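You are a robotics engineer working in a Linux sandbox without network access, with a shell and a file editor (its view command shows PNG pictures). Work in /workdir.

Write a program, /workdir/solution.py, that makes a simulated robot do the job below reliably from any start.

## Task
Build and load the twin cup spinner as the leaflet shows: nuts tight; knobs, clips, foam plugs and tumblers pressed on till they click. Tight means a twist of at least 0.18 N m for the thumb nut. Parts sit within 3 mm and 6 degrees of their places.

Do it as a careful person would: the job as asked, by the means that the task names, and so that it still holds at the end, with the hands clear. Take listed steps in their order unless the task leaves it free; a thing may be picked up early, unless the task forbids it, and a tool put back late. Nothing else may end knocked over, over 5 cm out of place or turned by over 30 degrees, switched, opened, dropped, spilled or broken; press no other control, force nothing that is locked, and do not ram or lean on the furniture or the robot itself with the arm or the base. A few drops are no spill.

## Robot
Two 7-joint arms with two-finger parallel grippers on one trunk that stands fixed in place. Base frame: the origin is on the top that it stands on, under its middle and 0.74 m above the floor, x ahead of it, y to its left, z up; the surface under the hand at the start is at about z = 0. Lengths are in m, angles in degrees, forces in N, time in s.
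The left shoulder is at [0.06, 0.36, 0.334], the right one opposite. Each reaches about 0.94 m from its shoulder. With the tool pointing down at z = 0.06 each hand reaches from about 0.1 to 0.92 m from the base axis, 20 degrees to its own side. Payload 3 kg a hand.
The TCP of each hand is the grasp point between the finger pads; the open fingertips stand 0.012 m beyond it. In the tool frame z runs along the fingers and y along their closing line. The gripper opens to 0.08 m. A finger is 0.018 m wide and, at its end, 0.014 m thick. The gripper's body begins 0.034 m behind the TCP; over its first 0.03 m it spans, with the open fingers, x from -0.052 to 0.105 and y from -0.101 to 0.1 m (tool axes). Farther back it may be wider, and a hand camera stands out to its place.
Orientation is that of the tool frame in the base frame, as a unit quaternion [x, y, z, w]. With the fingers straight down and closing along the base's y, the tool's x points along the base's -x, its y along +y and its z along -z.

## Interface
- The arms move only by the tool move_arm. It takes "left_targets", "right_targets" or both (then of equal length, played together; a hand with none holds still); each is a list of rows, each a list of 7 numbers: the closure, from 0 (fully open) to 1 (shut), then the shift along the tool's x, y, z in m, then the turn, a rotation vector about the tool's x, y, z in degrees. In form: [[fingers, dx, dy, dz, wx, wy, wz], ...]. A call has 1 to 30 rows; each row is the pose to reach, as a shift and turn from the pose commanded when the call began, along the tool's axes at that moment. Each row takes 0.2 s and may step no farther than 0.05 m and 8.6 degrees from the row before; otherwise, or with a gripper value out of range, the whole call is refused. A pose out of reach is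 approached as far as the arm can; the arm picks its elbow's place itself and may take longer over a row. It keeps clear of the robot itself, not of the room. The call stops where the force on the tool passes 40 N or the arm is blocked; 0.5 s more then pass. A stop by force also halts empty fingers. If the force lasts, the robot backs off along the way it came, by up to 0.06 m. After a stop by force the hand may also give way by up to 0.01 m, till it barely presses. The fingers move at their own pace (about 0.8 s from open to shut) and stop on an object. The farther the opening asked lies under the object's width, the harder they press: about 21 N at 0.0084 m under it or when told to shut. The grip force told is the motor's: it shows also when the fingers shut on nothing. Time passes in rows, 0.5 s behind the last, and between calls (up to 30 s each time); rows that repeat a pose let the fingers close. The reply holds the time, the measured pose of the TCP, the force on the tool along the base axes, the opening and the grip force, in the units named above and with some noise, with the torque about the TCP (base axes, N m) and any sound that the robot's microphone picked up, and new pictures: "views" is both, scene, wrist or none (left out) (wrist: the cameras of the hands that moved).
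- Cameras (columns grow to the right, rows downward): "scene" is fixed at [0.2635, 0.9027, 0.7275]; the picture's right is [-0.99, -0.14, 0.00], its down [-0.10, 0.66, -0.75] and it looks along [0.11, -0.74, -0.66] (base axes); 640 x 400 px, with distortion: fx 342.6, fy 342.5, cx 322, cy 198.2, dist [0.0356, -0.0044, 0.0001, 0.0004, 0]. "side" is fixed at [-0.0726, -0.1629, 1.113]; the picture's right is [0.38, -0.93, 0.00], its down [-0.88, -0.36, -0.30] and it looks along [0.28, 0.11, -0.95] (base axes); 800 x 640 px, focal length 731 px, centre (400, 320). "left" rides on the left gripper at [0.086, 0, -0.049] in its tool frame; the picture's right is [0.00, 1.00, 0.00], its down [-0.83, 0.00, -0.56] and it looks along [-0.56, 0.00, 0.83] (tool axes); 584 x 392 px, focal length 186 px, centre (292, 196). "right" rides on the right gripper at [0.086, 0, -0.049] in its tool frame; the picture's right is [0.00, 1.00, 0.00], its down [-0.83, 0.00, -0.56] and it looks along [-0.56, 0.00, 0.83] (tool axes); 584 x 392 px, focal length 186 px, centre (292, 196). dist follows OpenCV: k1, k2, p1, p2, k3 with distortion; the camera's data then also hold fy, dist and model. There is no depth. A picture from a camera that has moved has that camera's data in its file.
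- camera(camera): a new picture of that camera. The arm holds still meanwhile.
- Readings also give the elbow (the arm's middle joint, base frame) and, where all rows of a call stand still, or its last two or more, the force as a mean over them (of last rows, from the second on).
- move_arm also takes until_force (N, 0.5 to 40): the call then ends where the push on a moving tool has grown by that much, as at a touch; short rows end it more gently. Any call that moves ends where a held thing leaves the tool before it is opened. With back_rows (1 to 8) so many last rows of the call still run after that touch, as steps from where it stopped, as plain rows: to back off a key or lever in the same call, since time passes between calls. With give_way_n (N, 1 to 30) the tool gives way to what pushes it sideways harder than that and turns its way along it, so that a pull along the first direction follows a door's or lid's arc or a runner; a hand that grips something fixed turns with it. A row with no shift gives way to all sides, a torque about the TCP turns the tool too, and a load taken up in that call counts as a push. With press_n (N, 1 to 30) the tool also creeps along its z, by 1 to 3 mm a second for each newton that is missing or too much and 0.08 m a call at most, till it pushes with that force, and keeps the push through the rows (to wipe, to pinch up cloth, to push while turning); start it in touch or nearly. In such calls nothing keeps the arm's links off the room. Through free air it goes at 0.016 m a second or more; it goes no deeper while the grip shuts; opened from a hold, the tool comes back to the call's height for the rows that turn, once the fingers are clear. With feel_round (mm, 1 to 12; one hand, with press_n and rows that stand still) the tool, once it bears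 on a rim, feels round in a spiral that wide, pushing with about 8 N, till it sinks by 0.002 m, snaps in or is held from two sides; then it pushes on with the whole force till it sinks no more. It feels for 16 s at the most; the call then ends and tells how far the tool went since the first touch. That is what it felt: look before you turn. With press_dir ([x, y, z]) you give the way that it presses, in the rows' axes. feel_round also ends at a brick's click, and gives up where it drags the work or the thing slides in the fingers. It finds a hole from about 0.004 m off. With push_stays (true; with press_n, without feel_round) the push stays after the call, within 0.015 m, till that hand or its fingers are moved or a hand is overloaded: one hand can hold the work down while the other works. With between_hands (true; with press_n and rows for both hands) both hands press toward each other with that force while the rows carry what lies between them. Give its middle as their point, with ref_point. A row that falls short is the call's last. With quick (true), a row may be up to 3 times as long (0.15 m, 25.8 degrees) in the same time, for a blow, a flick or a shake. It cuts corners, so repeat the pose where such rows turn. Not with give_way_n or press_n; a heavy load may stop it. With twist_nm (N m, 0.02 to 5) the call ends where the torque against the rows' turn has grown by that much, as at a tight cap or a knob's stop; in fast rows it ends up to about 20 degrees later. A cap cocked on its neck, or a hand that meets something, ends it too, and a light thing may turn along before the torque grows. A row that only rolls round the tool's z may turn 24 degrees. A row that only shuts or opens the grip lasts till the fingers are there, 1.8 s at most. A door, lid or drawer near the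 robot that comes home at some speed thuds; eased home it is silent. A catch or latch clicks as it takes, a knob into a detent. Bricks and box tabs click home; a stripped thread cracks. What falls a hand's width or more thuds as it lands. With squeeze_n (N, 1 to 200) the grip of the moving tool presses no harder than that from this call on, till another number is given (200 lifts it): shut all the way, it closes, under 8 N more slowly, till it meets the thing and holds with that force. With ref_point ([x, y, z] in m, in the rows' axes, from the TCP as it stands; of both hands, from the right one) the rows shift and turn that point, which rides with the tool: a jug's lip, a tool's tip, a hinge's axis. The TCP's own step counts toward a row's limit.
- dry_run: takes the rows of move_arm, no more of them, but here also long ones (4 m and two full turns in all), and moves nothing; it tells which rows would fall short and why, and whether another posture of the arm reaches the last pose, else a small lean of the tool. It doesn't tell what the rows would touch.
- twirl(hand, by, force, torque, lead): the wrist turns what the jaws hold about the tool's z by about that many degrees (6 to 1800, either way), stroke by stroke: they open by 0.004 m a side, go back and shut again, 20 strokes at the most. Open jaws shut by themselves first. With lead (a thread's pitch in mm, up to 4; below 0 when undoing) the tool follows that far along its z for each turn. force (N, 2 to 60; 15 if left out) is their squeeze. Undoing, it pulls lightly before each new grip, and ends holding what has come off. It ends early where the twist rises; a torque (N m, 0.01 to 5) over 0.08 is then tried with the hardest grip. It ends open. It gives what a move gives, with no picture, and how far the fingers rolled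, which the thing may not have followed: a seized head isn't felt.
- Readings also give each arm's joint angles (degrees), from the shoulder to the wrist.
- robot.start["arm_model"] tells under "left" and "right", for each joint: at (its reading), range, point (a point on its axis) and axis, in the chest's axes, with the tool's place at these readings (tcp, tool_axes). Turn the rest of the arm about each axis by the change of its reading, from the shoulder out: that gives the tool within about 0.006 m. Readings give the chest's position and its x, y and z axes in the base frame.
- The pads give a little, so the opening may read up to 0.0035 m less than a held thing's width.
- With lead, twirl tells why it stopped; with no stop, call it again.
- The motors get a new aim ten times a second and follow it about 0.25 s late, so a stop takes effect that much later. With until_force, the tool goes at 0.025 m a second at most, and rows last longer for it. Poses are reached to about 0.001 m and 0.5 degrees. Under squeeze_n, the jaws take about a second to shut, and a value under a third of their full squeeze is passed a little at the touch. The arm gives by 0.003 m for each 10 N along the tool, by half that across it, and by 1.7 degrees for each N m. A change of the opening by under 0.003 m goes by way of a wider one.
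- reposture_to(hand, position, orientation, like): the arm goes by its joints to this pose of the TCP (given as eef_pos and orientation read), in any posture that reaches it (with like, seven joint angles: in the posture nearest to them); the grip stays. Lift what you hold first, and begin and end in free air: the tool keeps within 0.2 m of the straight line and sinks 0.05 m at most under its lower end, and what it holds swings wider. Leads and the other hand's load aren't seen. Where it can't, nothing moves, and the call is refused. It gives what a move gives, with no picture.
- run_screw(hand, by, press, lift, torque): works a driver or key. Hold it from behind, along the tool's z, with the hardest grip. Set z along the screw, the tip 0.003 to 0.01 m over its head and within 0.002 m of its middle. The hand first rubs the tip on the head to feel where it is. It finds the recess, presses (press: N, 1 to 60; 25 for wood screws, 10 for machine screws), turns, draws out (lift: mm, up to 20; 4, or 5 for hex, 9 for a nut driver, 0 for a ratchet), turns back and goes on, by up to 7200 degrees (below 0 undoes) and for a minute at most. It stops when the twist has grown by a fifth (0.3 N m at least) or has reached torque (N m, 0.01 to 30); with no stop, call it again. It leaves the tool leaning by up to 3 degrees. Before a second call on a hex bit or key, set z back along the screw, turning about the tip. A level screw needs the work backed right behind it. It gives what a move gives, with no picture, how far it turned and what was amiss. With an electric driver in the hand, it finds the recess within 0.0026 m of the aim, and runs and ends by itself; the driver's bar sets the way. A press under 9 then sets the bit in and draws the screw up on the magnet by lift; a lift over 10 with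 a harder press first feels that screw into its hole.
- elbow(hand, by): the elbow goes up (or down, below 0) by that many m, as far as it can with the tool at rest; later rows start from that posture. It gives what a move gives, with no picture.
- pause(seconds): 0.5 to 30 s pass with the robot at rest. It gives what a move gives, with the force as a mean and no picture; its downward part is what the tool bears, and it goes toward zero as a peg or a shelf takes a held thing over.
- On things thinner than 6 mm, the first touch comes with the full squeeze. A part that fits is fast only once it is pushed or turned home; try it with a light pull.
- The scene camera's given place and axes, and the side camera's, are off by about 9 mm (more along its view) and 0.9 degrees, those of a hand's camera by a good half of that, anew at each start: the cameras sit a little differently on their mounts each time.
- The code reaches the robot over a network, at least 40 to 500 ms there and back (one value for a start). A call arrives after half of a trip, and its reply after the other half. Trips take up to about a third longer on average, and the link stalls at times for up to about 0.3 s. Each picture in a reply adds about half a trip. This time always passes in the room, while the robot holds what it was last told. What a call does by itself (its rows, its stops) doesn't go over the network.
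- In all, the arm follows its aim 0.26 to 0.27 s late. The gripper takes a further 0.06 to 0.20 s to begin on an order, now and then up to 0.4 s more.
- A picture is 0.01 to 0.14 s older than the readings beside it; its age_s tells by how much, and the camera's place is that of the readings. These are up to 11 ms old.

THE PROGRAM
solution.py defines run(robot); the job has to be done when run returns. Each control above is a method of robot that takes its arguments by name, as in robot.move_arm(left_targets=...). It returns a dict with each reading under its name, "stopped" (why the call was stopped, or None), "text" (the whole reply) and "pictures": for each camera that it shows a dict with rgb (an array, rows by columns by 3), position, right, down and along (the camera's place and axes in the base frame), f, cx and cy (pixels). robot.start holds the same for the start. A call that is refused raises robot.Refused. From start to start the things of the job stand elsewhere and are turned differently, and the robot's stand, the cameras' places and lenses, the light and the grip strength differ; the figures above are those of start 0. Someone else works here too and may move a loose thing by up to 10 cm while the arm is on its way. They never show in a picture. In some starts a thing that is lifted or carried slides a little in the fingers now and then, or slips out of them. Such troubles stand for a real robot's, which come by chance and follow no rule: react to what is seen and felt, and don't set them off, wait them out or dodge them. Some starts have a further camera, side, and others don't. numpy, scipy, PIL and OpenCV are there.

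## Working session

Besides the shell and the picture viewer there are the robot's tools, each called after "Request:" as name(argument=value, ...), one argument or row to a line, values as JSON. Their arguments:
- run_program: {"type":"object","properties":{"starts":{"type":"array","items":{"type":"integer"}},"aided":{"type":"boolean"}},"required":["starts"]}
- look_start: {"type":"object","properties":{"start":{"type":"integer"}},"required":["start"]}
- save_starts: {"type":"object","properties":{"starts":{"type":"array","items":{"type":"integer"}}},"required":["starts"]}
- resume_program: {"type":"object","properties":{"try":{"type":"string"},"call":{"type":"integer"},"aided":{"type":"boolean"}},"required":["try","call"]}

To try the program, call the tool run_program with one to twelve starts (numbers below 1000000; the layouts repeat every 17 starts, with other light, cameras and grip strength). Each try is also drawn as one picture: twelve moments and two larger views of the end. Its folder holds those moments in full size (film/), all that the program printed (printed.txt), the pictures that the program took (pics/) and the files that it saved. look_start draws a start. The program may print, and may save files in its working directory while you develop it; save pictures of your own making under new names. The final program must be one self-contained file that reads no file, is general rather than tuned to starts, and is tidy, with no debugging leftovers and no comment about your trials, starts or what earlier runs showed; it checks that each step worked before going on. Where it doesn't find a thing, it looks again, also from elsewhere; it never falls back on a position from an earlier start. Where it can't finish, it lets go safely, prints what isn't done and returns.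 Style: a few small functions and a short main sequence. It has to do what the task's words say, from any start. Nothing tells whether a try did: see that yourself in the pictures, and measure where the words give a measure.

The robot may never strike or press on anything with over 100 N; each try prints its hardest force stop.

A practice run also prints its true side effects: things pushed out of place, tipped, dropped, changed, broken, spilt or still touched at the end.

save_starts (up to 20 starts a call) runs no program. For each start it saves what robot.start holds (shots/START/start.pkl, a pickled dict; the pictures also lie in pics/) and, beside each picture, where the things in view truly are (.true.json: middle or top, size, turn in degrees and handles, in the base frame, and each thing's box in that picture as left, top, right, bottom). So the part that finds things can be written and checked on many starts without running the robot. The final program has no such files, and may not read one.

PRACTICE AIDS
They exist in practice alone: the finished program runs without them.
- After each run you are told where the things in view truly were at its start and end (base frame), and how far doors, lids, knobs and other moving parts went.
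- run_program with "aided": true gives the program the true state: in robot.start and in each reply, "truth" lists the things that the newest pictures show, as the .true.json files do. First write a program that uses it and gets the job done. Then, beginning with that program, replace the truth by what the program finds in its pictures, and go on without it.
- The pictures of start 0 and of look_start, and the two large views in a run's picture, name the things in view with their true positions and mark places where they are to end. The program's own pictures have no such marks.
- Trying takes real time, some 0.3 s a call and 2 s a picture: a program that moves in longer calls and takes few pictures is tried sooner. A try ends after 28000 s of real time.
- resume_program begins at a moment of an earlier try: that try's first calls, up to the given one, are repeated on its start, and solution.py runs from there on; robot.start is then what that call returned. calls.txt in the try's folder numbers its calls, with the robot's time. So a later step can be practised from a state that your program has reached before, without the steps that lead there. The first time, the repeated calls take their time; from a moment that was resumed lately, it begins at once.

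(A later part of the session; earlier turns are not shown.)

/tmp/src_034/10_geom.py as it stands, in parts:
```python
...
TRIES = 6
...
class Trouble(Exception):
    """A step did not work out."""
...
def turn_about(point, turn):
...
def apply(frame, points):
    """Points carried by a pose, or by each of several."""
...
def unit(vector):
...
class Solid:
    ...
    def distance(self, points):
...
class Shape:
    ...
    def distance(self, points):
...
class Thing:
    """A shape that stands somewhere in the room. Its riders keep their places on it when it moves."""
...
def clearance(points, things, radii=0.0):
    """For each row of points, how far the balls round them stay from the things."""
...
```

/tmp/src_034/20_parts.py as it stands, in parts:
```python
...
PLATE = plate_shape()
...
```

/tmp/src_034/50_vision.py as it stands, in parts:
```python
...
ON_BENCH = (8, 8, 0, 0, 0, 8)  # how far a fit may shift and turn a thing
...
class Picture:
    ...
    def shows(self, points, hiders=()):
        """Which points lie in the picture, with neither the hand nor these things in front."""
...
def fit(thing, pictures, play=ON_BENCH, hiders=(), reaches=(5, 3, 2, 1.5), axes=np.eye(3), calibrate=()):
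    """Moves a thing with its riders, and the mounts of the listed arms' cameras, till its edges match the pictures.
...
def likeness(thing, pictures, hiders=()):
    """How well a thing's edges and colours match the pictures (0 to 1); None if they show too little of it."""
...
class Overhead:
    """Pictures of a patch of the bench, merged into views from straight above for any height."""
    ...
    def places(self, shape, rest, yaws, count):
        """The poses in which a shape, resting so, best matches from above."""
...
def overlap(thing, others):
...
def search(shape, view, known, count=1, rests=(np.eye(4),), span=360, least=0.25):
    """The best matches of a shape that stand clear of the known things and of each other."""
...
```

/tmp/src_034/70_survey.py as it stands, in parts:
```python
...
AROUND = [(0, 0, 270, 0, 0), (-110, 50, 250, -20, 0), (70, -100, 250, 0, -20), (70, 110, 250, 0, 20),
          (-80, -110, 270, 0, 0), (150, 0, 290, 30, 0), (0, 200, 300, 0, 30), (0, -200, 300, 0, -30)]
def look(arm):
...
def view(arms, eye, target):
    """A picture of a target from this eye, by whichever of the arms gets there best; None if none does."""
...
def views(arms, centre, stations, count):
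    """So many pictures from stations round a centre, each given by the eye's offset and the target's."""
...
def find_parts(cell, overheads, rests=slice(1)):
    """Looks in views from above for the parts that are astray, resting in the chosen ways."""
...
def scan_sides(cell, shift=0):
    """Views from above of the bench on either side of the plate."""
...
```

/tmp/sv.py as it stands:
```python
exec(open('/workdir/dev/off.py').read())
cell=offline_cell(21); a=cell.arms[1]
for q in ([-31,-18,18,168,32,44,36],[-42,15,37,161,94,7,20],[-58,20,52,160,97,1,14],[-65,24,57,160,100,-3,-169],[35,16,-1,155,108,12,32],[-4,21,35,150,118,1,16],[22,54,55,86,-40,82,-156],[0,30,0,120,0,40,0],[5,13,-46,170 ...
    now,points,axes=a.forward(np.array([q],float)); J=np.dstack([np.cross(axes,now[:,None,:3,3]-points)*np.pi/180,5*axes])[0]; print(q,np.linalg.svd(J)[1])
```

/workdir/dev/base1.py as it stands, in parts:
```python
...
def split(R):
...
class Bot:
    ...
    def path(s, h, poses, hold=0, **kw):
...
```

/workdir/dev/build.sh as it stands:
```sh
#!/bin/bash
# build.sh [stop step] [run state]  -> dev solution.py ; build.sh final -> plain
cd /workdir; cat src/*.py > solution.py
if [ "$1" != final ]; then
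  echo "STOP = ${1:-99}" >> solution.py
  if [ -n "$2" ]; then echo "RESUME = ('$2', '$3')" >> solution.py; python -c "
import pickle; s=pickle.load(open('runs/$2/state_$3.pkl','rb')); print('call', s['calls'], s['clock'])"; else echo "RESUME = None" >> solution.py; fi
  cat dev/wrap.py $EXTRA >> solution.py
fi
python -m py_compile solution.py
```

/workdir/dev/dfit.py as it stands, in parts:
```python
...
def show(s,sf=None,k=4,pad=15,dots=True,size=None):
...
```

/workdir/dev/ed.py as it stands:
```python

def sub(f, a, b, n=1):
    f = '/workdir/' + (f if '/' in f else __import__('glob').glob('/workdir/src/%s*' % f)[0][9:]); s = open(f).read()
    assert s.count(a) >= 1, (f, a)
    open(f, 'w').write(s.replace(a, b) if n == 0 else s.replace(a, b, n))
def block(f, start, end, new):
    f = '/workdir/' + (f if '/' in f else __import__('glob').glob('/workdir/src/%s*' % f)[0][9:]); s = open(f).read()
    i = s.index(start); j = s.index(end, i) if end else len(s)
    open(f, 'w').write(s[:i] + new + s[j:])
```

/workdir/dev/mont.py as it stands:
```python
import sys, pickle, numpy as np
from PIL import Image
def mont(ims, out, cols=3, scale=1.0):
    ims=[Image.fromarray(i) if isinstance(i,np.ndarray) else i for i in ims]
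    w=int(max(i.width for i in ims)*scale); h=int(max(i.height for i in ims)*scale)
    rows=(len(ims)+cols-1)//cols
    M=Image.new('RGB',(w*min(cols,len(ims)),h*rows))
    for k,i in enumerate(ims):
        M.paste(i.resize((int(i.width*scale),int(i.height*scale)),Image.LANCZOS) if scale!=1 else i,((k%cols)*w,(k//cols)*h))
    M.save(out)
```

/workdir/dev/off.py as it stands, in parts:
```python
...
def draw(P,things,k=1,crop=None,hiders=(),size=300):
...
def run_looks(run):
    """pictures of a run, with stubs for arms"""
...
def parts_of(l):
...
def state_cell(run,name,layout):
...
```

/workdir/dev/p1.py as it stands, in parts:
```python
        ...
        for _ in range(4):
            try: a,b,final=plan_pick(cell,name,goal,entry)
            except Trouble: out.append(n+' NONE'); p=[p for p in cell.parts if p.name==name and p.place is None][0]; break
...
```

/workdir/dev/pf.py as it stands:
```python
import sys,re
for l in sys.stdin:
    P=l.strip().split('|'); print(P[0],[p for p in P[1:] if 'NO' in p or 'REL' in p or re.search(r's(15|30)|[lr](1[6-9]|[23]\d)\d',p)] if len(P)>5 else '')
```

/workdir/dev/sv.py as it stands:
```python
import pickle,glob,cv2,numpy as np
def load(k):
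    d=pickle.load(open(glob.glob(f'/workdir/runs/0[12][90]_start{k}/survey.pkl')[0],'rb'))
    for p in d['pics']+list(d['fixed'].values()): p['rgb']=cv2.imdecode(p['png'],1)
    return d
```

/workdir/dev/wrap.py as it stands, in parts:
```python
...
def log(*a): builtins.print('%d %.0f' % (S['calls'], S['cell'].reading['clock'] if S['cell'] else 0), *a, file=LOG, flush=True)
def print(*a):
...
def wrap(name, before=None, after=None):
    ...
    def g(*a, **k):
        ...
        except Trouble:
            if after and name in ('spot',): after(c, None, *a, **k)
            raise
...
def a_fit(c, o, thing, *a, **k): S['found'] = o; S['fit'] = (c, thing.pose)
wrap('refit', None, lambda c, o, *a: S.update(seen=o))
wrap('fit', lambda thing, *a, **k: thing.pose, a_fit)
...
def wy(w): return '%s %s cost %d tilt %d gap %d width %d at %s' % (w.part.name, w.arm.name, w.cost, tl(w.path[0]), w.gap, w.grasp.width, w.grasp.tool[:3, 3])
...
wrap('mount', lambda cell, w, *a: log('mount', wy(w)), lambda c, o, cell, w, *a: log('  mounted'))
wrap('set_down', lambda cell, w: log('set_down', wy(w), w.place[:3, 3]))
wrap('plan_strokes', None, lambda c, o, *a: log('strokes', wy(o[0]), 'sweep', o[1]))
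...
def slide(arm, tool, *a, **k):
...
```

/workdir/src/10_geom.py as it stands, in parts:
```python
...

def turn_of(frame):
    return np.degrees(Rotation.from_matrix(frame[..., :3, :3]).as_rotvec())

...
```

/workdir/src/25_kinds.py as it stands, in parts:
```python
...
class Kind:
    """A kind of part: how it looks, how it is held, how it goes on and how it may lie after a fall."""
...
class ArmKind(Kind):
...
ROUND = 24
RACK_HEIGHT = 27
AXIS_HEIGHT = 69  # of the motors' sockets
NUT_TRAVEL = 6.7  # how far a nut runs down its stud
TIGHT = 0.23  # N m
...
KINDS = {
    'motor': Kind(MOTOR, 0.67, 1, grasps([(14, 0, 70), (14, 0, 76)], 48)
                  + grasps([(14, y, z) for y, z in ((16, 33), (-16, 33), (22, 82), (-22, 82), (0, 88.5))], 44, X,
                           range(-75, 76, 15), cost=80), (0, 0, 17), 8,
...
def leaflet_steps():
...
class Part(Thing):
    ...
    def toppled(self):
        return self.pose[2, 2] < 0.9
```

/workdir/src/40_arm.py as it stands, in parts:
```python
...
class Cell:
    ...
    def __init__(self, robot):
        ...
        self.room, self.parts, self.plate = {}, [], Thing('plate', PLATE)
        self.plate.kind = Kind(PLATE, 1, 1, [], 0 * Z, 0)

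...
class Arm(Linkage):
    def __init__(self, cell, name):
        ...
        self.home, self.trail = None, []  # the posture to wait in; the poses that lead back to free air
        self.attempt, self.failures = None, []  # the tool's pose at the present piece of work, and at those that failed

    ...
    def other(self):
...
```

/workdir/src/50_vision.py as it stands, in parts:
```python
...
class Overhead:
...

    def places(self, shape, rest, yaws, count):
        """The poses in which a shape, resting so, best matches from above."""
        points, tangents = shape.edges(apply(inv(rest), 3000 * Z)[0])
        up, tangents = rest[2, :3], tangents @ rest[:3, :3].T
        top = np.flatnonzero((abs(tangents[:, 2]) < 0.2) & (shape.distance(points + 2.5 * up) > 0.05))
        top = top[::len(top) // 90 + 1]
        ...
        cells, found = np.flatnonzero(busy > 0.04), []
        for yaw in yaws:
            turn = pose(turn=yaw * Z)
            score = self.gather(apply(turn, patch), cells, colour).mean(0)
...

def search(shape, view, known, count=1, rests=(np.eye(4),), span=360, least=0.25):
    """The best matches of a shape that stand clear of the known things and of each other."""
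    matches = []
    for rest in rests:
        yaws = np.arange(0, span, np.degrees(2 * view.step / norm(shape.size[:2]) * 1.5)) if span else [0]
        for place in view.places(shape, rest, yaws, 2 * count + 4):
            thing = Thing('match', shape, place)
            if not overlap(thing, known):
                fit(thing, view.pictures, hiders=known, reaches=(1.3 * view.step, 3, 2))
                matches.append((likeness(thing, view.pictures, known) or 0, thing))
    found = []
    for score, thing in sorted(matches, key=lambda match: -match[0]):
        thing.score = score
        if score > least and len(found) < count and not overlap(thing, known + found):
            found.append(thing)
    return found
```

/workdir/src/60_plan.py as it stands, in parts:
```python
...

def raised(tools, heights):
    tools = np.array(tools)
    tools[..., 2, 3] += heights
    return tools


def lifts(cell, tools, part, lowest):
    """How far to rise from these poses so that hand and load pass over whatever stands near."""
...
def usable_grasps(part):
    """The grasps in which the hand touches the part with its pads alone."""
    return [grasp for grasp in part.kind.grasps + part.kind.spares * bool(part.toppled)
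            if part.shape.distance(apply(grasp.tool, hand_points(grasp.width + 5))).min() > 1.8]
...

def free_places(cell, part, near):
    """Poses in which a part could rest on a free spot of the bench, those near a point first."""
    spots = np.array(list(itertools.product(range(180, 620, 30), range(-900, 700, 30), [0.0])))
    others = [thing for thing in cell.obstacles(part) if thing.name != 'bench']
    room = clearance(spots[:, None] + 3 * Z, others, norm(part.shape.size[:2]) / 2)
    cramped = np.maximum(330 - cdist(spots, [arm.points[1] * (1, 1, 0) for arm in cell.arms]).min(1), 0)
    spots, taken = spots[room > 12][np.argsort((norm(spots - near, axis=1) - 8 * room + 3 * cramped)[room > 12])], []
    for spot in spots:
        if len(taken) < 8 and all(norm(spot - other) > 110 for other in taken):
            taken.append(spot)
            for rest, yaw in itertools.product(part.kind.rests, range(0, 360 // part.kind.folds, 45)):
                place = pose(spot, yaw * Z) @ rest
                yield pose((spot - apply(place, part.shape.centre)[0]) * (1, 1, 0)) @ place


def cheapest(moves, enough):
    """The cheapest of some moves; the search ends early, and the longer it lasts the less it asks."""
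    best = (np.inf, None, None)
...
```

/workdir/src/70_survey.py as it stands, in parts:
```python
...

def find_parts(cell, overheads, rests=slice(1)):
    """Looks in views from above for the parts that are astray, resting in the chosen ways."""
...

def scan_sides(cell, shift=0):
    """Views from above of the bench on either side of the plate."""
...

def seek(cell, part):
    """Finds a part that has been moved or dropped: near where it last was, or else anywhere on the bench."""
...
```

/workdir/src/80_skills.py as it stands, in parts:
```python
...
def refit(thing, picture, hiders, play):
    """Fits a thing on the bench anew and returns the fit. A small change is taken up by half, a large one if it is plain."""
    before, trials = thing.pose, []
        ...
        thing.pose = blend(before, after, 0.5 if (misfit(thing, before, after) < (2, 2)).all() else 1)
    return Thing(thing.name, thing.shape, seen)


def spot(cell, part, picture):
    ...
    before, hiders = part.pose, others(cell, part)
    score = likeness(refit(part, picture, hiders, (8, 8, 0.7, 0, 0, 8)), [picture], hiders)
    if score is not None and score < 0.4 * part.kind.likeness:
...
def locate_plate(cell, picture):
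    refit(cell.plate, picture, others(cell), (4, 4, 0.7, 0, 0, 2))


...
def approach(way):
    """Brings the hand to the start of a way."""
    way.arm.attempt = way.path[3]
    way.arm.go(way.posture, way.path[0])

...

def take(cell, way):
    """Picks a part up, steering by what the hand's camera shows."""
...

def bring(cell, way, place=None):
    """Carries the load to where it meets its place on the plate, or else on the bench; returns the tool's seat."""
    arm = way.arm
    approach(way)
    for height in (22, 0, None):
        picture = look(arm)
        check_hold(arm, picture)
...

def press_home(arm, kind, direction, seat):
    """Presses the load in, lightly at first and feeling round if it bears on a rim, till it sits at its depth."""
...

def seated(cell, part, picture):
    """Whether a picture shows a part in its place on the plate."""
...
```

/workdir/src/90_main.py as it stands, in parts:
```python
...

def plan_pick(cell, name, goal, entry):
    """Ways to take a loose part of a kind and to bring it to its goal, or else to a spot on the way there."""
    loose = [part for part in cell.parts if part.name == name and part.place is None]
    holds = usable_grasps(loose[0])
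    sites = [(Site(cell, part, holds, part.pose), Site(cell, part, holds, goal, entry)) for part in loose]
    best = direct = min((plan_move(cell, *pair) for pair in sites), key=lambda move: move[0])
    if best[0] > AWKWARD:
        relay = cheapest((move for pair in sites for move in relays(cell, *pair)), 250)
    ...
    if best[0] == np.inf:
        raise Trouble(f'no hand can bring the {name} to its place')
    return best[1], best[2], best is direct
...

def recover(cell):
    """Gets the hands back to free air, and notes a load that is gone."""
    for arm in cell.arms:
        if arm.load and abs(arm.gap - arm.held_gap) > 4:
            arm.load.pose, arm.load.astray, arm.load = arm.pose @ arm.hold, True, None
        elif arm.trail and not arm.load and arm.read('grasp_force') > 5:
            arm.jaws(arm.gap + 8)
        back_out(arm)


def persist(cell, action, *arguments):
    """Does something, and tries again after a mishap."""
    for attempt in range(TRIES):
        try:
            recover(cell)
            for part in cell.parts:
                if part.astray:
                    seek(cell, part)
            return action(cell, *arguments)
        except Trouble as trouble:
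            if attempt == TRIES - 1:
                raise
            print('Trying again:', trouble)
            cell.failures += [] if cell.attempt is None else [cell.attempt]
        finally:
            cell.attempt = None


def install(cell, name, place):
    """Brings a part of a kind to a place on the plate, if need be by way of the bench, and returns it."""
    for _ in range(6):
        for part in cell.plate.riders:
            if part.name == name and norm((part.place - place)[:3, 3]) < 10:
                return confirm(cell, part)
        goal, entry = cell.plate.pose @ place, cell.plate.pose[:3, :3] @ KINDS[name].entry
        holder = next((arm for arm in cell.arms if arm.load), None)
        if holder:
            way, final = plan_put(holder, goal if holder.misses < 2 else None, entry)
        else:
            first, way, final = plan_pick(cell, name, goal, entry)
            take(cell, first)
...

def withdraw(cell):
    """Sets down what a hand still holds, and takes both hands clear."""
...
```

```bash
cd /workdir && python - <<'EOF'
exec(open('dev/ed.py').read())
# ---- vision: search takes the kind of yaws from the shape's symmetry
block('50','def search(','\n\n\n' if False else None,'''def search(shape, view, known, count=1, rests=(np.eye(4),), span=360, least=0.25):
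    """The best matches of a shape that stand clear of the known things and of each other."""
    matches = []
    for rest in rests:
        for place in view.places(shape, rest, span, 2 * count + 4):
            thing = Thing('match', shape, place)
            if not overlap(thing, known):
                fit(thing, view.pictures, hiders=known, reaches=(1.3 * view.step, 3, 2))
                matches.append((likeness(thing, view.pictures, known) or 0, thing))
    found = []
    for score, thing in sorted(matches, key=lambda match: -match[0]):
        thing.score = score
        if score > least and len(found) < count and not overlap(thing, known + found):
            found.append(thing)
    return found
''')
sub('50','''    def places(self, shape, rest, yaws, count):
        """The poses in which a shape, resting so, best matches from above."""
''','''    def places(self, shape, rest, span, count):
        """The poses in which a shape, resting so and turned by up to the span, best matches from above."""
''')
sub('50',"        for yaw in yaws:\n","        for yaw in np.arange(0, span + 0.1, np.degrees(3 * self.step / norm(shape.size[:2]))):\n")
block('70','def find_parts','def scan_sides','''def find_parts(cell, overheads):
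    """Looks in views from above for the parts that are astray, standing as they come."""
    for name in SEARCH_ORDER:
        kind, wanted = KINDS[name], [part for part in cell.parts if part.astray and part.name == name]
        known, found, span = cell.standing(), [], 0 if kind.folds == ROUND else 360 // kind.folds
        for overhead in overheads if wanted else ():
            found += search(kind.shape, overhead, known + found, len(wanted), kind.rests[:1], span, 0.6 * kind.likeness)
            if sum(match.score > 0.8 * kind.likeness for match in found) >= len(wanted):
                overheads = sorted(overheads, key=lambda other: other is not overhead)
                break
        for part, match in zip(wanted, sorted(found, key=lambda match: -match.score)):
            part.pose, part.astray = match.pose, False


''')
block('70','def seek(',None,'''def guesses(part, overhead, known):
    """Poses that a stray part may be near, each with whether it would lie flat on the bench or the plate there."""
    kind, across = part.kind, unit(np.cross(part.pose[:3, np.argmax(part.shape.size)], Z + 0.01 * X))
    for rest, height in itertools.product(kind.rests, (0, 7)):
        for place in overhead.places(kind.shape, raised(rest, height), 0 if kind.folds == ROUND and rest[2, 2] ** 2 > 0.9 else 360, 4):
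            if not overlap(Thing(part.name, kind.shape, raised(place, 4)), known):
                yield place, True
    for drop, tilt in itertools.product(range(-8, 70, 8), (0, -12, 12, -24, 24)):
        place = raised(turn_about(part.centre, tilt * across) @ part.pose, -drop)
        if apply(place, kind.shape.skin)[:, 2].min() > -5:
            yield place, False
    for back in np.arange(6, norm(kind.entry), 6) if kind.entry[0] else ():
        yield part.pose @ pose(back * np.eye(3)[np.argmax(part.shape.size)]), False


def find_stray(cell, part, overhead):
    """The likeness and the pose of the best match for a part that may lie in any way; plain poses are preferred."""
    known, matches = cell.standing(cell.room['rack']), [(0, None)]
    for place, flat in guesses(part, overhead, known):
        thing = Thing(part.name, part.shape, place)
        for play, handicap in ((ON_BENCH, 0), ((8, 8, 8, 0, 0, 8), 0.04), ((4, 4, 4, 8, 8, 4), 0.08))[not flat:]:
            fit(thing, overhead.pictures, play, known, (5, 3, 2))
            score = likeness(thing, overhead.pictures, known) or 0
            if apply(thing.pose, part.shape.skin)[:, 2].min() > -3:
                matches.append((score - handicap, thing.pose))
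            if score < 0.25 * part.kind.likeness:
                break
    return max(matches, key=lambda match: match[0])


def find_moved_plate(cell, overhead):
    """The likeness and the pose of the best match for the plate, which is taken not to have turned end for end."""
    for match in search(PLATE, overhead, []):
        half_turn = 180 * Z * (match.pose[:3, 0] @ cell.plate.pose[:3, 0] < 0)
        match.pose = match.pose @ pose(turn=half_turn)
        return fit(match, overhead.pictures, hiders=cell.plate.riders), match.pose
    return 0, None


def seek(cell, thing):
    """Finds a thing that has been moved or dropped: near where it last was, or else anywhere on the bench."""
    centre, plate = thing.centre * (1, 1, 0), thing is cell.plate
    cell.room['unseen'] = block('unseen', centre[0] + np.array([-200, 200]), centre[1] + np.array([-200, 200]), 135)
    try:
        for wide in (False, True):
            overheads = scan_sides(cell) if wide else [
                Overhead(views(cell.arms, centre, AROUND, 4), centre[:2] - 280, centre[:2] + 280, 6 if plate else 3)]
            score, place = max((find_moved_plate(cell, overhead) if plate else find_stray(cell, thing, overhead)
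                                for overhead in overheads), key=lambda match: match[0])
            if score > 0.55 * thing.kind.likeness:
                thing.pose, thing.astray = place, False
                return
    finally:
        del cell.room['unseen']
    raise Trouble(f'the {thing.name} is lost')
''')
sub('40',"self.plate.kind = Kind(PLATE, 1, 1, [], 0 * Z, 0)","self.plate.kind, self.plate.astray = Kind(PLATE, 0.65, 1, [], 0 * Z, 0), False")
# raised belongs to the geometry
sub('60','''def raised(tools, heights):
    tools = np.array(tools)
    tools[..., 2, 3] += heights
    return tools


''','')
sub('10','def turn_of(frame):','''def raised(frames, heights):
    frames = np.array(frames)
    frames[..., 2, 3] += heights
    return frames


def turn_of(frame):''')
block('60','def free_places','def cheapest','''def free_places(cell, part, near):
    """Poses in which a part could rest on a free spot of the bench: upright ones first, and those near a point."""
    spots = np.array(list(itertools.product(range(180, 620, 30), range(-900, 700, 30), [0.0])))
    others = [thing for thing in cell.obstacles(part) if thing.name != 'bench']
    room = clearance(spots[:, None] + 3 * Z, others, norm(part.shape.size[:2]) / 2)
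    cramped = np.maximum(330 - cdist(spots, [arm.points[1] * (1, 1, 0) for arm in cell.arms]).min(1), 0)
    taken, kind = [], part.kind
    for spot in spots[room > 12][np.argsort((norm(spots - near, axis=1) - 8 * room + 3 * cramped)[room > 12])]:
        if len(taken) < 8 and all(norm(spot - other) > 110 for other in taken):
            taken.append(spot)
    for rest, spot in itertools.product(kind.rests[isinstance(kind, ArmKind):][:1 + part.toppled], taken):
        for yaw in range(0, 360 // (kind.folds if rest is kind.rests[0] else 1), 45):
            place = pose(spot, yaw * Z) @ rest
            yield pose((spot - apply(place, part.shape.centre)[0]) * (1, 1, 0)) @ place


''')
sub('25',"return self.pose[2, 2] < 0.9","return bool(self.pose[2, 2] < 0.9)")
sub('60',"part.kind.spares * bool(part.toppled)","part.kind.spares * part.toppled")
# ---- skills
sub('80','''    """Fits a thing on the bench anew and returns the fit. A small change is taken up by half, a large one if it is plain."""''','''    """Fits a thing anew and returns how well, and the fit. A small change is taken up by half, a large one if plain."""''')
sub('80',"    return Thing(thing.name, thing.shape, seen)\n","    return found, Thing(thing.name, thing.shape, seen)\n")
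sub('80',"(8, 8, 0.7, 0, 0, 8)), [picture]","(8, 8, 0.7, 0, 0, 8))[1], [picture]")
sub('80','''    refit(cell.plate, picture, others(cell), (4, 4, 0.7, 0, 0, 2))
''','''    """Fits the plate anew, and marks it as astray if it doesn't show."""
    before = cell.plate.pose
    if 0 < refit(cell.plate, picture, others(cell), (4, 4, 0.7, 0, 0, 2))[0] < 0.36:
        cell.plate.pose, cell.plate.astray = before, True
        raise Trouble('the plate is not where it was')
''')
block('80','def take(','def bring(','''def close_on(way):
    """Shuts the fingers on a part, which they square up, and notes how they hold it."""
    arm, part = way.arm, way.part
    arm.checked(arm.jaws(0))
    if abs(arm.gap + 1 - way.grasp.width) > 3.5:
        arm.jaws(way.gap)
        part.astray = True
        raise Trouble(f'the fingers missed the {part.name}')
    slid = inv(arm.pose) @ part.pose @ way.grasp.tool
    arm.hold = pose(slid[:3, 3] * (1, 0, 1), turn_of(slid) * Y) @ inv(way.grasp.tool)
    arm.load, arm.held_gap, arm.misses = part, arm.gap, 0
    picture = look(arm)
    part.pose = picture.tool @ arm.hold
    arm.imprint = imprint(picture, part)


def grip(cell, way):
    """Gets hold of a loose part, steering by what the hand's camera shows."""
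    arm, part = way.arm, way.part
    part.pose = way.place
    approach(way)
    for height in (22, 0):
        spot(cell, part, look(arm))
        if (misfit(part, way.place, part.pose) > (6, 8)).any():
            raise Trouble(f'the {part.name} stands elsewhere')
        descend(arm, raised(part.pose @ way.grasp.tool, height))
    close_on(way)
    del arm.trail[1:]


def take(cell, way):
    grip(cell, way)
    back_out(way.arm)


def square_up(cell, part):
    """Pinches the square shank of a collar arm that may have rolled, which turns its flats upright."""
    way = Site(cell, part, part.kind.pinches, part.pose).best_way(cell.arms)
    if way:
        grip(cell, way)
        release(way.arm, way.gap)
        part.pose = way.place
        back_out(way.arm)


''')
sub('80','''    """Brings the hand to the start of a way."""
    way.arm.attempt = way.path[3]
''','''    """Brings the hand to the start of a way, opened as far as needed if it is empty."""
    way.arm.attempt = way.path[3]
    if not way.arm.load:
        way.arm.jaws(way.gap)
''')
sub('80','''    arm = way.arm
    arm.jaws(way.gap)
    approach(way)
    locate_plate''','''    arm = way.arm
    approach(way)
    locate_plate''')
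block('80','def press_home','def seated','''def wriggle(arm, direction, force, seat):
    """Rolls a square shank to and fro under a push, at several heights, till it slips into its socket."""
    def left():
        return (seat - arm.pose)[:3, 3] @ direction

    start = pose((-left() - 4) * direction) @ seat
    for rise, rolls in itertools.product((0, 1.4, -1.4), ((3, 6, 9, 12), (0, -3, -6, -9, -12))):
        if left() < SOCKET_DEPTH - 5:
            return
        arm.slide(raised(start, rise))
        settle(arm, raised(start, rise), direction)
        push(arm, direction, force, seat)
        for step in np.diff((0, *rolls)):
            if left() > SOCKET_DEPTH - 5:
                tool = turn_about(arm.pose[:3, 3], step * direction) @ arm.pose
                arm.play([tool] * 4, press_n=force, press_dir=(direction @ arm.pose[:3, :3]).tolist())


def press_home(arm, kind, direction, seat):
    """Presses the load in, lightly at first and feeling round if it bears on a rim, till it sits at its depth."""
    clicked = push(arm, direction, 4, seat)
    if isinstance(kind, ArmKind):
        wriggle(arm, direction, 5, seat)
    for force, feels in ((kind.force, False), (kind.force, not isinstance(kind, ArmKind)), (2 * kind.force, False)):
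        if (seat - arm.pose)[:3, 3] @ direction > -3:
            clicked |= push(arm, direction, force, seat, **({'feel_round': 4} if feels else {}))
        if abs((seat - arm.pose)[:3, 3] @ direction) < (4 if clicked else 1.8) and clicked >= kind.clicks:
            return
    raise Trouble(f'the {arm.load.name} did not go home')


def enter(cell, part, place):
    """Notes that a part sits in a place on the plate."""
    part.place, part.pose = place, cell.plate.pose @ place
    cell.plate.riders.append(part)


def fasten(cell, way, place):
    """Presses the load into its place on the plate and lets go once it sits there."""
    arm = way.arm
    press_home(arm, way.part.kind, -unit(way.entry), cell.plate.pose @ place @ inv(arm.hold))
    release(arm, way.gap)
    enter(cell, way.part, place)
    back_out(arm)


def mount(cell, way):
    """Brings the load to its place on the plate and fastens it."""
    place = inv(cell.plate.pose) @ way.place
    settle(way.arm, pose(way.entry) @ bring(cell, way, place), -unit(way.entry))
    way.arm.trail.append(way.arm.pose)
    fasten(cell, way, place)


def push_on(cell, way, short):
    """Grips a part that is short of its place by so much, and fastens it."""
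    place = inv(cell.plate.pose) @ way.place
    approach(way)
    locate_plate(cell, look(way.arm))
    for shift in (way.entry, short * unit(way.entry)):
        way.part.pose = pose(shift) @ cell.plate.pose @ place
        descend(way.arm, way.part.pose @ way.grasp.tool)
    close_on(way)
    fasten(cell, way, place)


''')
sub('25',"NUT_TRAVEL = 6.7","SOCKET_DEPTH = 22\nNUT_TRAVEL = 6.7")
# ---- main
sub('90','''    loose = [part for part in cell.parts if part.name == name and part.place is None]
    holds = usable_grasps(loose[0])
    sites = [(Site(cell, part, holds, part.pose), Site(cell, part, holds, goal, entry)) for part in loose]
''','''    sites = [(Site(cell, part, holds, part.pose), Site(cell, part, holds, goal, entry))
             for part in loose for holds in [usable_grasps(part)]]
''')
sub('90','def plan_pick(cell, name, goal, entry):\n    """Ways to take a loose part of a kind and','def plan_pick(cell, loose, goal, entry):\n    """Ways to take one of these parts and')
sub('90',"raise Trouble(f'no hand can bring the {name} to its place')","raise Trouble(f'no hand can bring the {loose[0].name} to its place')")
block('90','def recover','def withdraw','''def recover(cell):
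    """Gets the hands back to free air, and notes a load that is gone."""
    for arm in cell.arms:
        if arm.load and arm.still(3) and abs(arm.gap - arm.held_gap) > 4:
            arm.load.pose, arm.load.astray, arm.load = arm.pose @ arm.hold, True, None
        if not arm.load and arm.gap > 2 and arm.read('grasp_force') > 5:
            arm.jaws(arm.gap + 8)
        back_out(arm)


def persist(cell, action, *arguments):
    """Does something, and tries again after a mishap."""
    for attempt in range(TRIES):
        try:
            recover(cell)
            for thing in (cell.plate, *cell.parts):
                if thing.astray:
                    seek(cell, thing)
            return action(cell, *arguments)
        except Trouble as trouble:
            if attempt == TRIES - 1:
                raise
            print('Trying again:', trouble)
            for arm in cell.arms:
                arm.failures, arm.misses = arm.failures + arm.attempts[-1:], arm.misses + 1
        finally:
            for arm in cell.arms:
                arm.attempts = []


def shortfall(part, goal, entry):
    """How far a part has still to go if it lies on its way into a place; None if it lies otherwise."""
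    short = (part.centre - apply(goal, part.shape.centre)[0]) @ unit(entry)
    in_line = any((misfit(part, pose(short * unit(entry)) @ goal @ turn, part.pose) < (4, 11)).all()
                  for turn in part.kind.turns)
    return short if in_line and -4 < short < norm(entry) else None


def fetch(cell, loose, goal, entry):
    """Takes one of these parts, first any that lies on the plate; returns the way on and whether it leads to the goal."""
    loose = [part for part in loose if PLATE.distance(apply(inv(cell.plate.pose), part.centre * (1, 1, 0))) < 5] or loose
    if isinstance(loose[0].kind, ArmKind) and abs(loose[0].centre[2] - RACK_HEIGHT) > 5:
        square_up(cell, loose[0])
    first, way, final = plan_pick(cell, loose, goal, entry)
    take(cell, first)
    return way, final


def install(cell, name, place):
    """Brings a part of a kind to a place on the plate, if need be by way of the bench, and returns it."""
    for _ in range(6):
        for part in cell.plate.riders:
            if part.name == name and norm((part.place - place)[:3, 3]) < 10:
                return confirm(cell, part)
        goal, entry = cell.plate.pose @ place, cell.plate.pose[:3, :3] @ KINDS[name].entry
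        loose = [part for part in cell.parts if part.name == name and part.place is None]
        holder = next((arm for arm in cell.arms if arm.load), None)
        begun = [(part, shortfall(part, goal, entry)) for part in loose if not holder]
        part, short = next((pair for pair in begun if pair[1] is not None), (None, None))
        if part and short < 2.5:
            enter(cell, part, place)
        elif part and (way := Site(cell, part, usable_grasps(part), goal, entry).best_way(cell.arms)):
            push_on(cell, way, short)
        else:
            aim = goal if holder and holder.misses < 2 and holder.load.name == name else None
            way, final = plan_put(holder, aim, entry) if holder else fetch(cell, loose, goal, entry)
            (mount if final else set_down)(cell, way)
    raise Trouble(f'the {name} cannot be turned the right way')


''')
sub('40',"self.attempt, self.failures = None, []  # the tool's pose at the present piece of work, and at those that failed","self.attempts, self.failures = [], []  # the tool's poses in the present piece of work, and where work failed")
sub('80',"way.arm.attempt = way.path[3]","way.arm.attempts.append(way.path[3])")
# dev
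sub('dev/p1.py',"plan_pick(cell,name,goal,entry)","plan_pick(cell,[p for p in cell.parts if p.name==name and p.place is None],goal,entry)")
sub('dev/wrap.py',"S.update(seen=o)","S.update(seen=o[1])")
sub('dev/wrap.py',"if after and name in ('spot',):","if after and name in ('spot', 'locate_plate'):")
sub('dev/wrap.py',"wrap('set_down',","""wrap('push_on', lambda cell, w, s: log('push_on', wy(w), 'short %.1f' % s))
wrap('square_up', lambda cell, p: log('square_up'))
wrap('find_stray', None, lambda c, o, cell, p, *a: log('  stray %.2f' % o[0], o[1] is not None and (apply(o[1], p.shape.centre)[0], turn_of(o[1]))))
wrap('wriggle', lambda *a: S.update(verbose=1), lambda *a: S.update(verbose=0))
wrap('set_down',""")
EOF
cat /tmp/p1a.txt /tmp/p1b.txt | python dev/pf.py; dev/build.sh 99 034_start39 13
```

```text
17 35 DRAG [19. 18.] -2 ['mot r204 -15/-15', 'nut l78 54/54 s30 l144 -27']
18 49 DRAG [ 37. -15.] -9 ['mot l272 45/45', 'nut l117 36/36 s30 l149 -27']
26 35 mot r34 45/45 ['nut r21 36/36 s30 l44 -27']
27 49 mot l2 0/0 ['arm r165 15/15', 'cli r200 45/45']
call 724 1535.2
```

```bash
cd /workdir && cat > dev/st.py <<'EOF'
"""st.py run state seekcall : redo a seek offline"""
exec(open('/workdir/dev/off.py').read())
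run=sys.argv[1]; P,arms,L=run_looks(run); cell=state_cell(run,sys.argv[2],int(run.split('start')[1])%17); c0=int(sys.argv[3])
cs=[c for c in L if c>c0][:4]; l=L[cs[0]]; cell.plate.riders=[]; cell.plate.pose=l['plate']; cell.parts=parts_of(l)
part=[p for p in cell.parts if p.astray][0]; centre=part.centre; t0=time.time()
ov=Overhead([P[c] for c in cs],centre[:2]-280,centre[:2]+280,3)
s,pl=find_stray(cell,part,ov); print(run,part.name,'%.2f of %.2f'%(s,part.kind.likeness),'time %.0f'%(time.time()-t0))
if pl is not None:
    part.pose=pl; rel=inv(cell.plate.pose)@pl; print('  centre',part.centre,'on plate',rel[:3,3],turn_of(rel),[(shortfall(part,cell.plate.pose@p,cell.plate.pose[:3,:3]@part.kind.entry)) for n,p in leaflet_steps() if n==part.name])
    mont([draw(P[c],[part],crop=70,size=300) for c in cs],sys.argv[4] if len(sys.argv)>4 else '/workdir/v/a.png',4)
EOF
export OMP_NUM_THREADS=1; grep -h -E ' seek ' runs/034_start39/log.txt runs/034_start50/log.txt | head -4;  python dev/st.py 034_start48 05 280 v/s1.png; python dev/st.py 034_start50 05 309 v/s2.png; python dev/st.py 029_start21 02 100 v/s3.png
```

```text
837 1828 seek green arm [ 210.8 -689.7   27. ]
923 1991 seek pink arm [ 286.3 -390.9   68. ]
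952 2031 seek pink arm [ 286.3 -390.9   68. ]
982 2074 seek pink arm [ 286.3 -390.9   68. ]
034_start48 nut 0.74 of 0.85 time 15
  centre [ 225.89 -103.62   24.95] on plate [-169.88  -60.76   14.8 ] [  0.1    0.02 -14.2 ] [None, np.float64(-1.9031466138930497), None]
034_start50 nut 0.76 of 0.85 time 15
  centre [282.11 -57.3   26.26] on plate [-169.86  -60.76   16.11] [ 0.    0.   83.56] [None, np.float64(-0.586515111347218), None]
029_start21 motor 0.60 of 0.67 time 25
  centre [ 308.34 -289.99   55.  ] on plate [-125.25  -60.57    7.  ] [ 0.   0.  -0.2] [None, np.float64(1.4210854715202004e-14)]
```

```bash
cd /workdir && export OMP_NUM_THREADS=1; python dev/st.py 034_start39 13 837 v/s1.png; python dev/st.py 034_start39 14 923 v/s2.png; python -c "
import cv2,numpy as np
cv2.imwrite('v/a.png',np.vstack([cv2.imread('v/s%d.png'%k) for k in (1,2,3)]))"; cat /tmp/p1a.txt /tmp/p1b.txt | python dev/pf.py
```

```text
034_start39 green arm 0.54 of 0.52 time 19
  centre [ 206.9  -687.61   14.3 ] on plate [ 277.44 -191.63   14.3 ] [ 2.07 -2.51 79.23] [None]
034_start39 pink arm 0.13 of 0.52 time 16
  centre [ 291.24 -414.06   66.17] on plate [ 24.65 -59.37  66.17] [ 0.   -0.    0.09] [np.float64(23.650245325050566)]
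17 35 DRAG [19. 18.] -2 ['mot r204 -15/-15', 'nut l78 54/54 s30 l144 -27']
18 49 DRAG [ 37. -15.] -9 ['mot l272 45/45', 'nut l117 36/36 s30 l149 -27']
19 46 DRAG [-15.   4.] 3 ['cli r30 -15/-15 REL', 'cli r176 45/45']
20 58 DRAG [-20. -18.] 2 ['tra r212 30/30']
26 35 mot r34 45/45 ['nut r21 36/36 s30 l44 -27']
27 49 mot l2 0/0 ['arm r165 15/15', 'cli r200 45/45']
28 50 mot r15 15/15 ['cli r34 0/0 REL', 'cli r117 -45/45 REL', 'plu r24 30/30 REL', 'tra r212 45/45', 'arm r27 0/0 REL', 'cli r36 -15/75 REL']
29 64 DRAG [-27. -19.] 3 ['cli r17 30/30 REL', 'cli r171 45/45']
```

View /workdir/v/a.png

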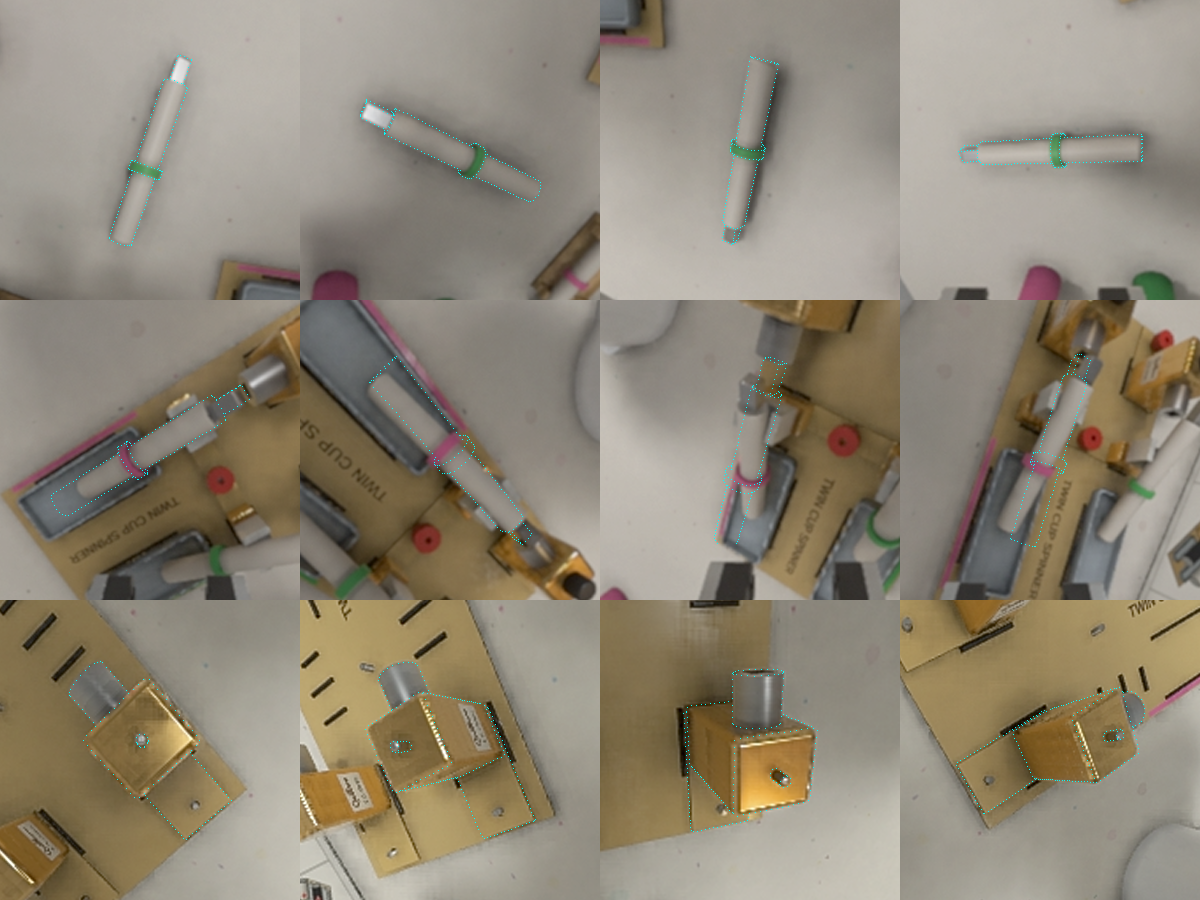

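```bash
cd /workdir && python - <<'EOF'
exec(open('dev/ed.py').read())
block('70','def guesses','def find_moved_plate','''def guesses(part, overhead, known):
    """Poses that a stray part may be near, each with whether it would lie flat on the bench or the plate there."""
    kind, across = part.kind, unit(np.cross(part.pose[:3, np.argmax(part.shape.size)], Z + 0.01 * X))
    for rest, height in itertools.product(kind.rests, (0, 7)):
        span = 0 if kind.folds == ROUND and abs(rest[2, 2]) > 0.9 else 360
        for place in overhead.places(kind.shape, raised(rest, height), span, 5):
            if not overlap(Thing(part.name, kind.shape, raised(place, 4)), known):
                yield place, True
    for drop, tilt in itertools.product(range(-8, 90, 8), (0, -12, 12, -24, 24)):
        below = raised(turn_about(part.centre, tilt * across) @ part.pose, -drop)
        if apply(below, kind.shape.skin)[:, 2].min() > -5:
            places = overhead.places(kind.shape, pose(-below[:3, 3] * (1, 1, 0)) @ below, 0, 4)
            for place in [below] * (not tilt) + [place for place in places if norm((place - below)[:2, 3]) < 90][:1]:
                yield place, False


def find_stray(cell, part, overhead):
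    """The likeness and the pose of the best match for a part that may lie in any way; plain poses are preferred."""
    known, matches = cell.standing(cell.room['rack']), [(0, None)]
    twins = [other for other in known if other.name == part.name]
    for place, flat in guesses(part, overhead, known):
        thing = Thing(part.name, part.shape, place)
        for play, handicap in ((ON_BENCH, 0), ((8, 8, 8, 0, 0, 8), 0.04), ((4, 4, 4, 8, 8, 4), 0.08))[not flat:]:
            fit(thing, overhead.pictures, play, known, (5, 3, 2))
            score = likeness(thing, overhead.pictures, known) or 0
            if apply(thing.pose, part.shape.skin)[:, 2].min() > -3 and not overlap(thing, twins):
                matches.append((score - handicap, thing.pose))
            if score < 0.25 * part.kind.likeness:
                break
    return max(matches, key=lambda match: match[0])


''')
sub('50',"(abs(tangents[:, 2]) < 0.2)","(abs(tangents[:, 2]) < 0.5)")
EOF
export OMP_NUM_THREADS=1; python dev/st.py 034_start39 14 923 v/a.png;  python dev/st.py 034_start48 05 280 v/s1.png; python dev/st.py 029_start21 02 100 v/s3.png; cat /tmp/p1a.txt /tmp/p1b.txt | python dev/pf.py
```

```text
034_start39 pink arm 0.55 of 0.52 time 37
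  centre [ 291.64 -416.25   55.4 ] on plate [ 26.87 -59.37  55.4 ] [-0.04 24.   -0.07] [None]
034_start48 nut 0.74 of 0.85 time 32
  centre [ 225.89 -103.62   24.94] on plate [-169.88  -60.76   14.79] [  0.1    0.02 -14.19] [None, np.float64(-1.9085902295252737), None]
029_start21 motor 0.60 of 0.67 time 28
  centre [ 308.26 -290.08   55.  ] on plate [-125.16  -60.64    7.  ] [ 0.    0.   -0.13] [None, np.float64(1.4210854715202004e-14)]
17 35 DRAG [19. 18.] -2 ['mot r204 -15/-15', 'nut l78 54/54 s30 l144 -27']
18 49 DRAG [ 37. -15.] -9 ['mot l272 45/45', 'nut l117 36/36 s30 l149 -27']
19 46 DRAG [-15.   4.] 3 ['cli r30 -15/-15 REL', 'cli r176 45/45']
20 58 DRAG [-20. -18.] 2 ['tra r212 30/30']
21 62 mot r24 30/30 ['nut r13 27/27 s30 r39 27', 'arm r172 15/15']
22 83 DRAG [ 1. 33.] -4 ['cli r12 0/0 REL', 'cli r173 45/45']
26 35 mot r34 45/45 ['nut r21 36/36 s30 l44 -27']
27 49 mot l2 0/0 ['arm r165 15/15', 'cli r200 45/45']
28 50 mot r15 15/15 ['cli r34 0/0 REL', 'cli r117 -45/45 REL', 'plu r24 30/30 REL', 'tra r212 45/45', 'arm r27 0/0 REL', 'cli r36 -15/75 REL']
29 64 DRAG [-27. -19.] 3 ['cli r17 30/30 REL', 'cli r171 45/45']
30 63 mot r46 45/45 ['arm r162 30/30', 'cli l7 -15/-15 REL', 'cli r176 45/45']
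```

```bash
cd /workdir && sleep 170; cat /tmp/p1a.txt /tmp/p1b.txt | python dev/pf.py | grep -E '^(23|24|25|31|32|33)'; grep '^23' /tmp/p1a.txt; grep -h '^2[78]' /tmp/p1b.txt
```

```text
23 89 DRAG [38.  5.] -8 ['nut l23 45/45 REL', 'nut l8 36/36 REL', 'nut r-3 0/0 REL', 'sad l15 15/15 REL', 'bri NONE4', 'nut l38 27/27 s15 l42 -27', 'nut l33 -9/-9 s15 l47 -9', 'sad l206 30/30', 'tra r112 30/30 REL', 'plu r50 -75/15 REL', 'plu r11 15/15 REL', 'plu r11 15/15 REL', 'plu r11 15/15 REL', 'tra NONE4', 'tum r7 30/30 REL', 'plu r11 15/15 REL', 'plu r11 15/15 REL', 'plu r11 15/15 REL', 'arm NONE4', 'cli l21 -30/-30 REL', 'cli r249 45/45']
24 48 DRAG [-18.  28.] 3 ['mot l127 75/75 REL', 'nut l62 54/54 s30 l122 -27']
25 48 DRAG [-15.  -1.] 3 ['nut l62 18/18 s30 l60 0', 'sad l65 45/45 REL', 'tra r51 30/30 REL', 'arm r35 15/15 REL']
31 114 DRAG [20. 10.] -4 ['tra r174 30/30 REL', 'arm r37 15/15 REL']
32 49 DRAG [-18.  34.] 0 ['nut r69 36/36 s30 l63 0', 'cli r215 45/45']
33 47 mot r14 0/0 ['tra r154 30/30 REL', 'arm r47 30/30 REL']
23 89 DRAG [38.  5.] -8|mot r45 30/30|mot l53 0/0|nut l23 45/45 REL|nut l8 36/36 REL|nut r-3 0/0 REL|sad l15 15/15 REL|bri NONE4|nut l38 27/27 s15 l42 -27|nut l23 -27/-27 s75 l44 -27|nut l33 -9/-9 s15 l47 -9|kno r29 30/30|kno l38 0/0|sad r108 45/45|sad l206 30/30|tra r112 30/30 REL|tra r54 45/45|plu r50 -75/15 REL|plu r11 15/15 REL|plu r11 15/15 REL|plu r11 15/15 REL|tra NONE4|arm r146 30/30|tum r7 30/30 REL|plu r11 15/15 REL|plu r11 15/15 REL|plu r11 15/15 REL|arm NONE4|cli l76 30/30|cli l21 -30/-30 REL|cli r249 45/45|plu r40 15/21|plu r132 -45/45|tum r31 -30/61|tum r48 -30/61
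27 49 mot l2 0/0|mot l26 -30/-30|bri r68 30/30|nut r19 36/36 s60 r58 36|nut l24 -18/-18 s75 l44 -27|nut l54 -18/-18 s22 l59 9|kno r23 30/30|kno l19 0/0|sad l40 15/15|sad l67 15/15|tra r37 30/30|tra r132 30/30|arm r86 30/30|arm r165 15/15|cli r70 30/30|cli r200 45/45|plu r15 60/-41|plu r15 -30/60|tum r22 75/-33|tum r23 -30/60
28 50 mot r15 15/15|mot l46 15/15|bri r46 -15/-15|nut r18 27/27 s75 r46 45|nut r26 45/45 s75 r74 45|nut r45 18/18 s45 l46 18|kno r8 0/0|kno l26 15/15|sad l0 0/0|cli r34 0/0 REL|cli r117 -45/45 REL|sad l28 -15/-15|tra r107 30/30|plu r24 30/30 REL|tra r212 45/45|arm r53 15/15|arm r27 0/0 REL|arm l4 0/0|cli r27 15/15|cli r36 -15/75 REL|cli l18 15/15|plu r33 75/-15|plu r22 -30/60|tum r47 -30/61|tum r36 -30/60
```

Request:
look_start(
  start=6,
)

```text
clock: 0.0
left_eef_pos: [0.5495, -0.107, 0.2977]
left_orientation: [0.0, 1.0, 0.0, 0.0]
left_force: [0.1, 0.5, -0.5]
left_torque: [0.05, 0.0, 0.01]
left_finger_gap: 0.0799
left_grasp_force: 0.0
left_joint angles: [39.6, 24.3, 4.9, 90.2, -2.2, 65.6, 45.0]
left_elbow: [0.2135, 0.2242, 0.5871]
right_eef_pos: [0.0688, -0.7799, 0.345]
right_orientation: [0.0, 1.0, 0.0, 0.0]
right_force: [-0.9, 0.9, -0.1]
right_torque: [-0.03, 0.0, -0.01]
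right_finger_gap: 0.0801
right_grasp_force: 0.1
right_joint angles: [-86.3, -22.8, -2.3, 140.5, -1.0, 62.3, -88.0]
right_elbow: [0.054, -0.3141, 0.6588]
chest position: [-0.0, -0.0, 0.3339]
chest axes: [[1.0, 0.0, 0.0], [0.0, 1.0, 0.0], [0.0, 0.0, 1.0]]
pictures: runs/035_start6/pics/000_scene.png, runs/035_start6/pics/000_right.png, runs/035_start6/pics/000_left.png, runs/035_start6/pics/000_side.png
```

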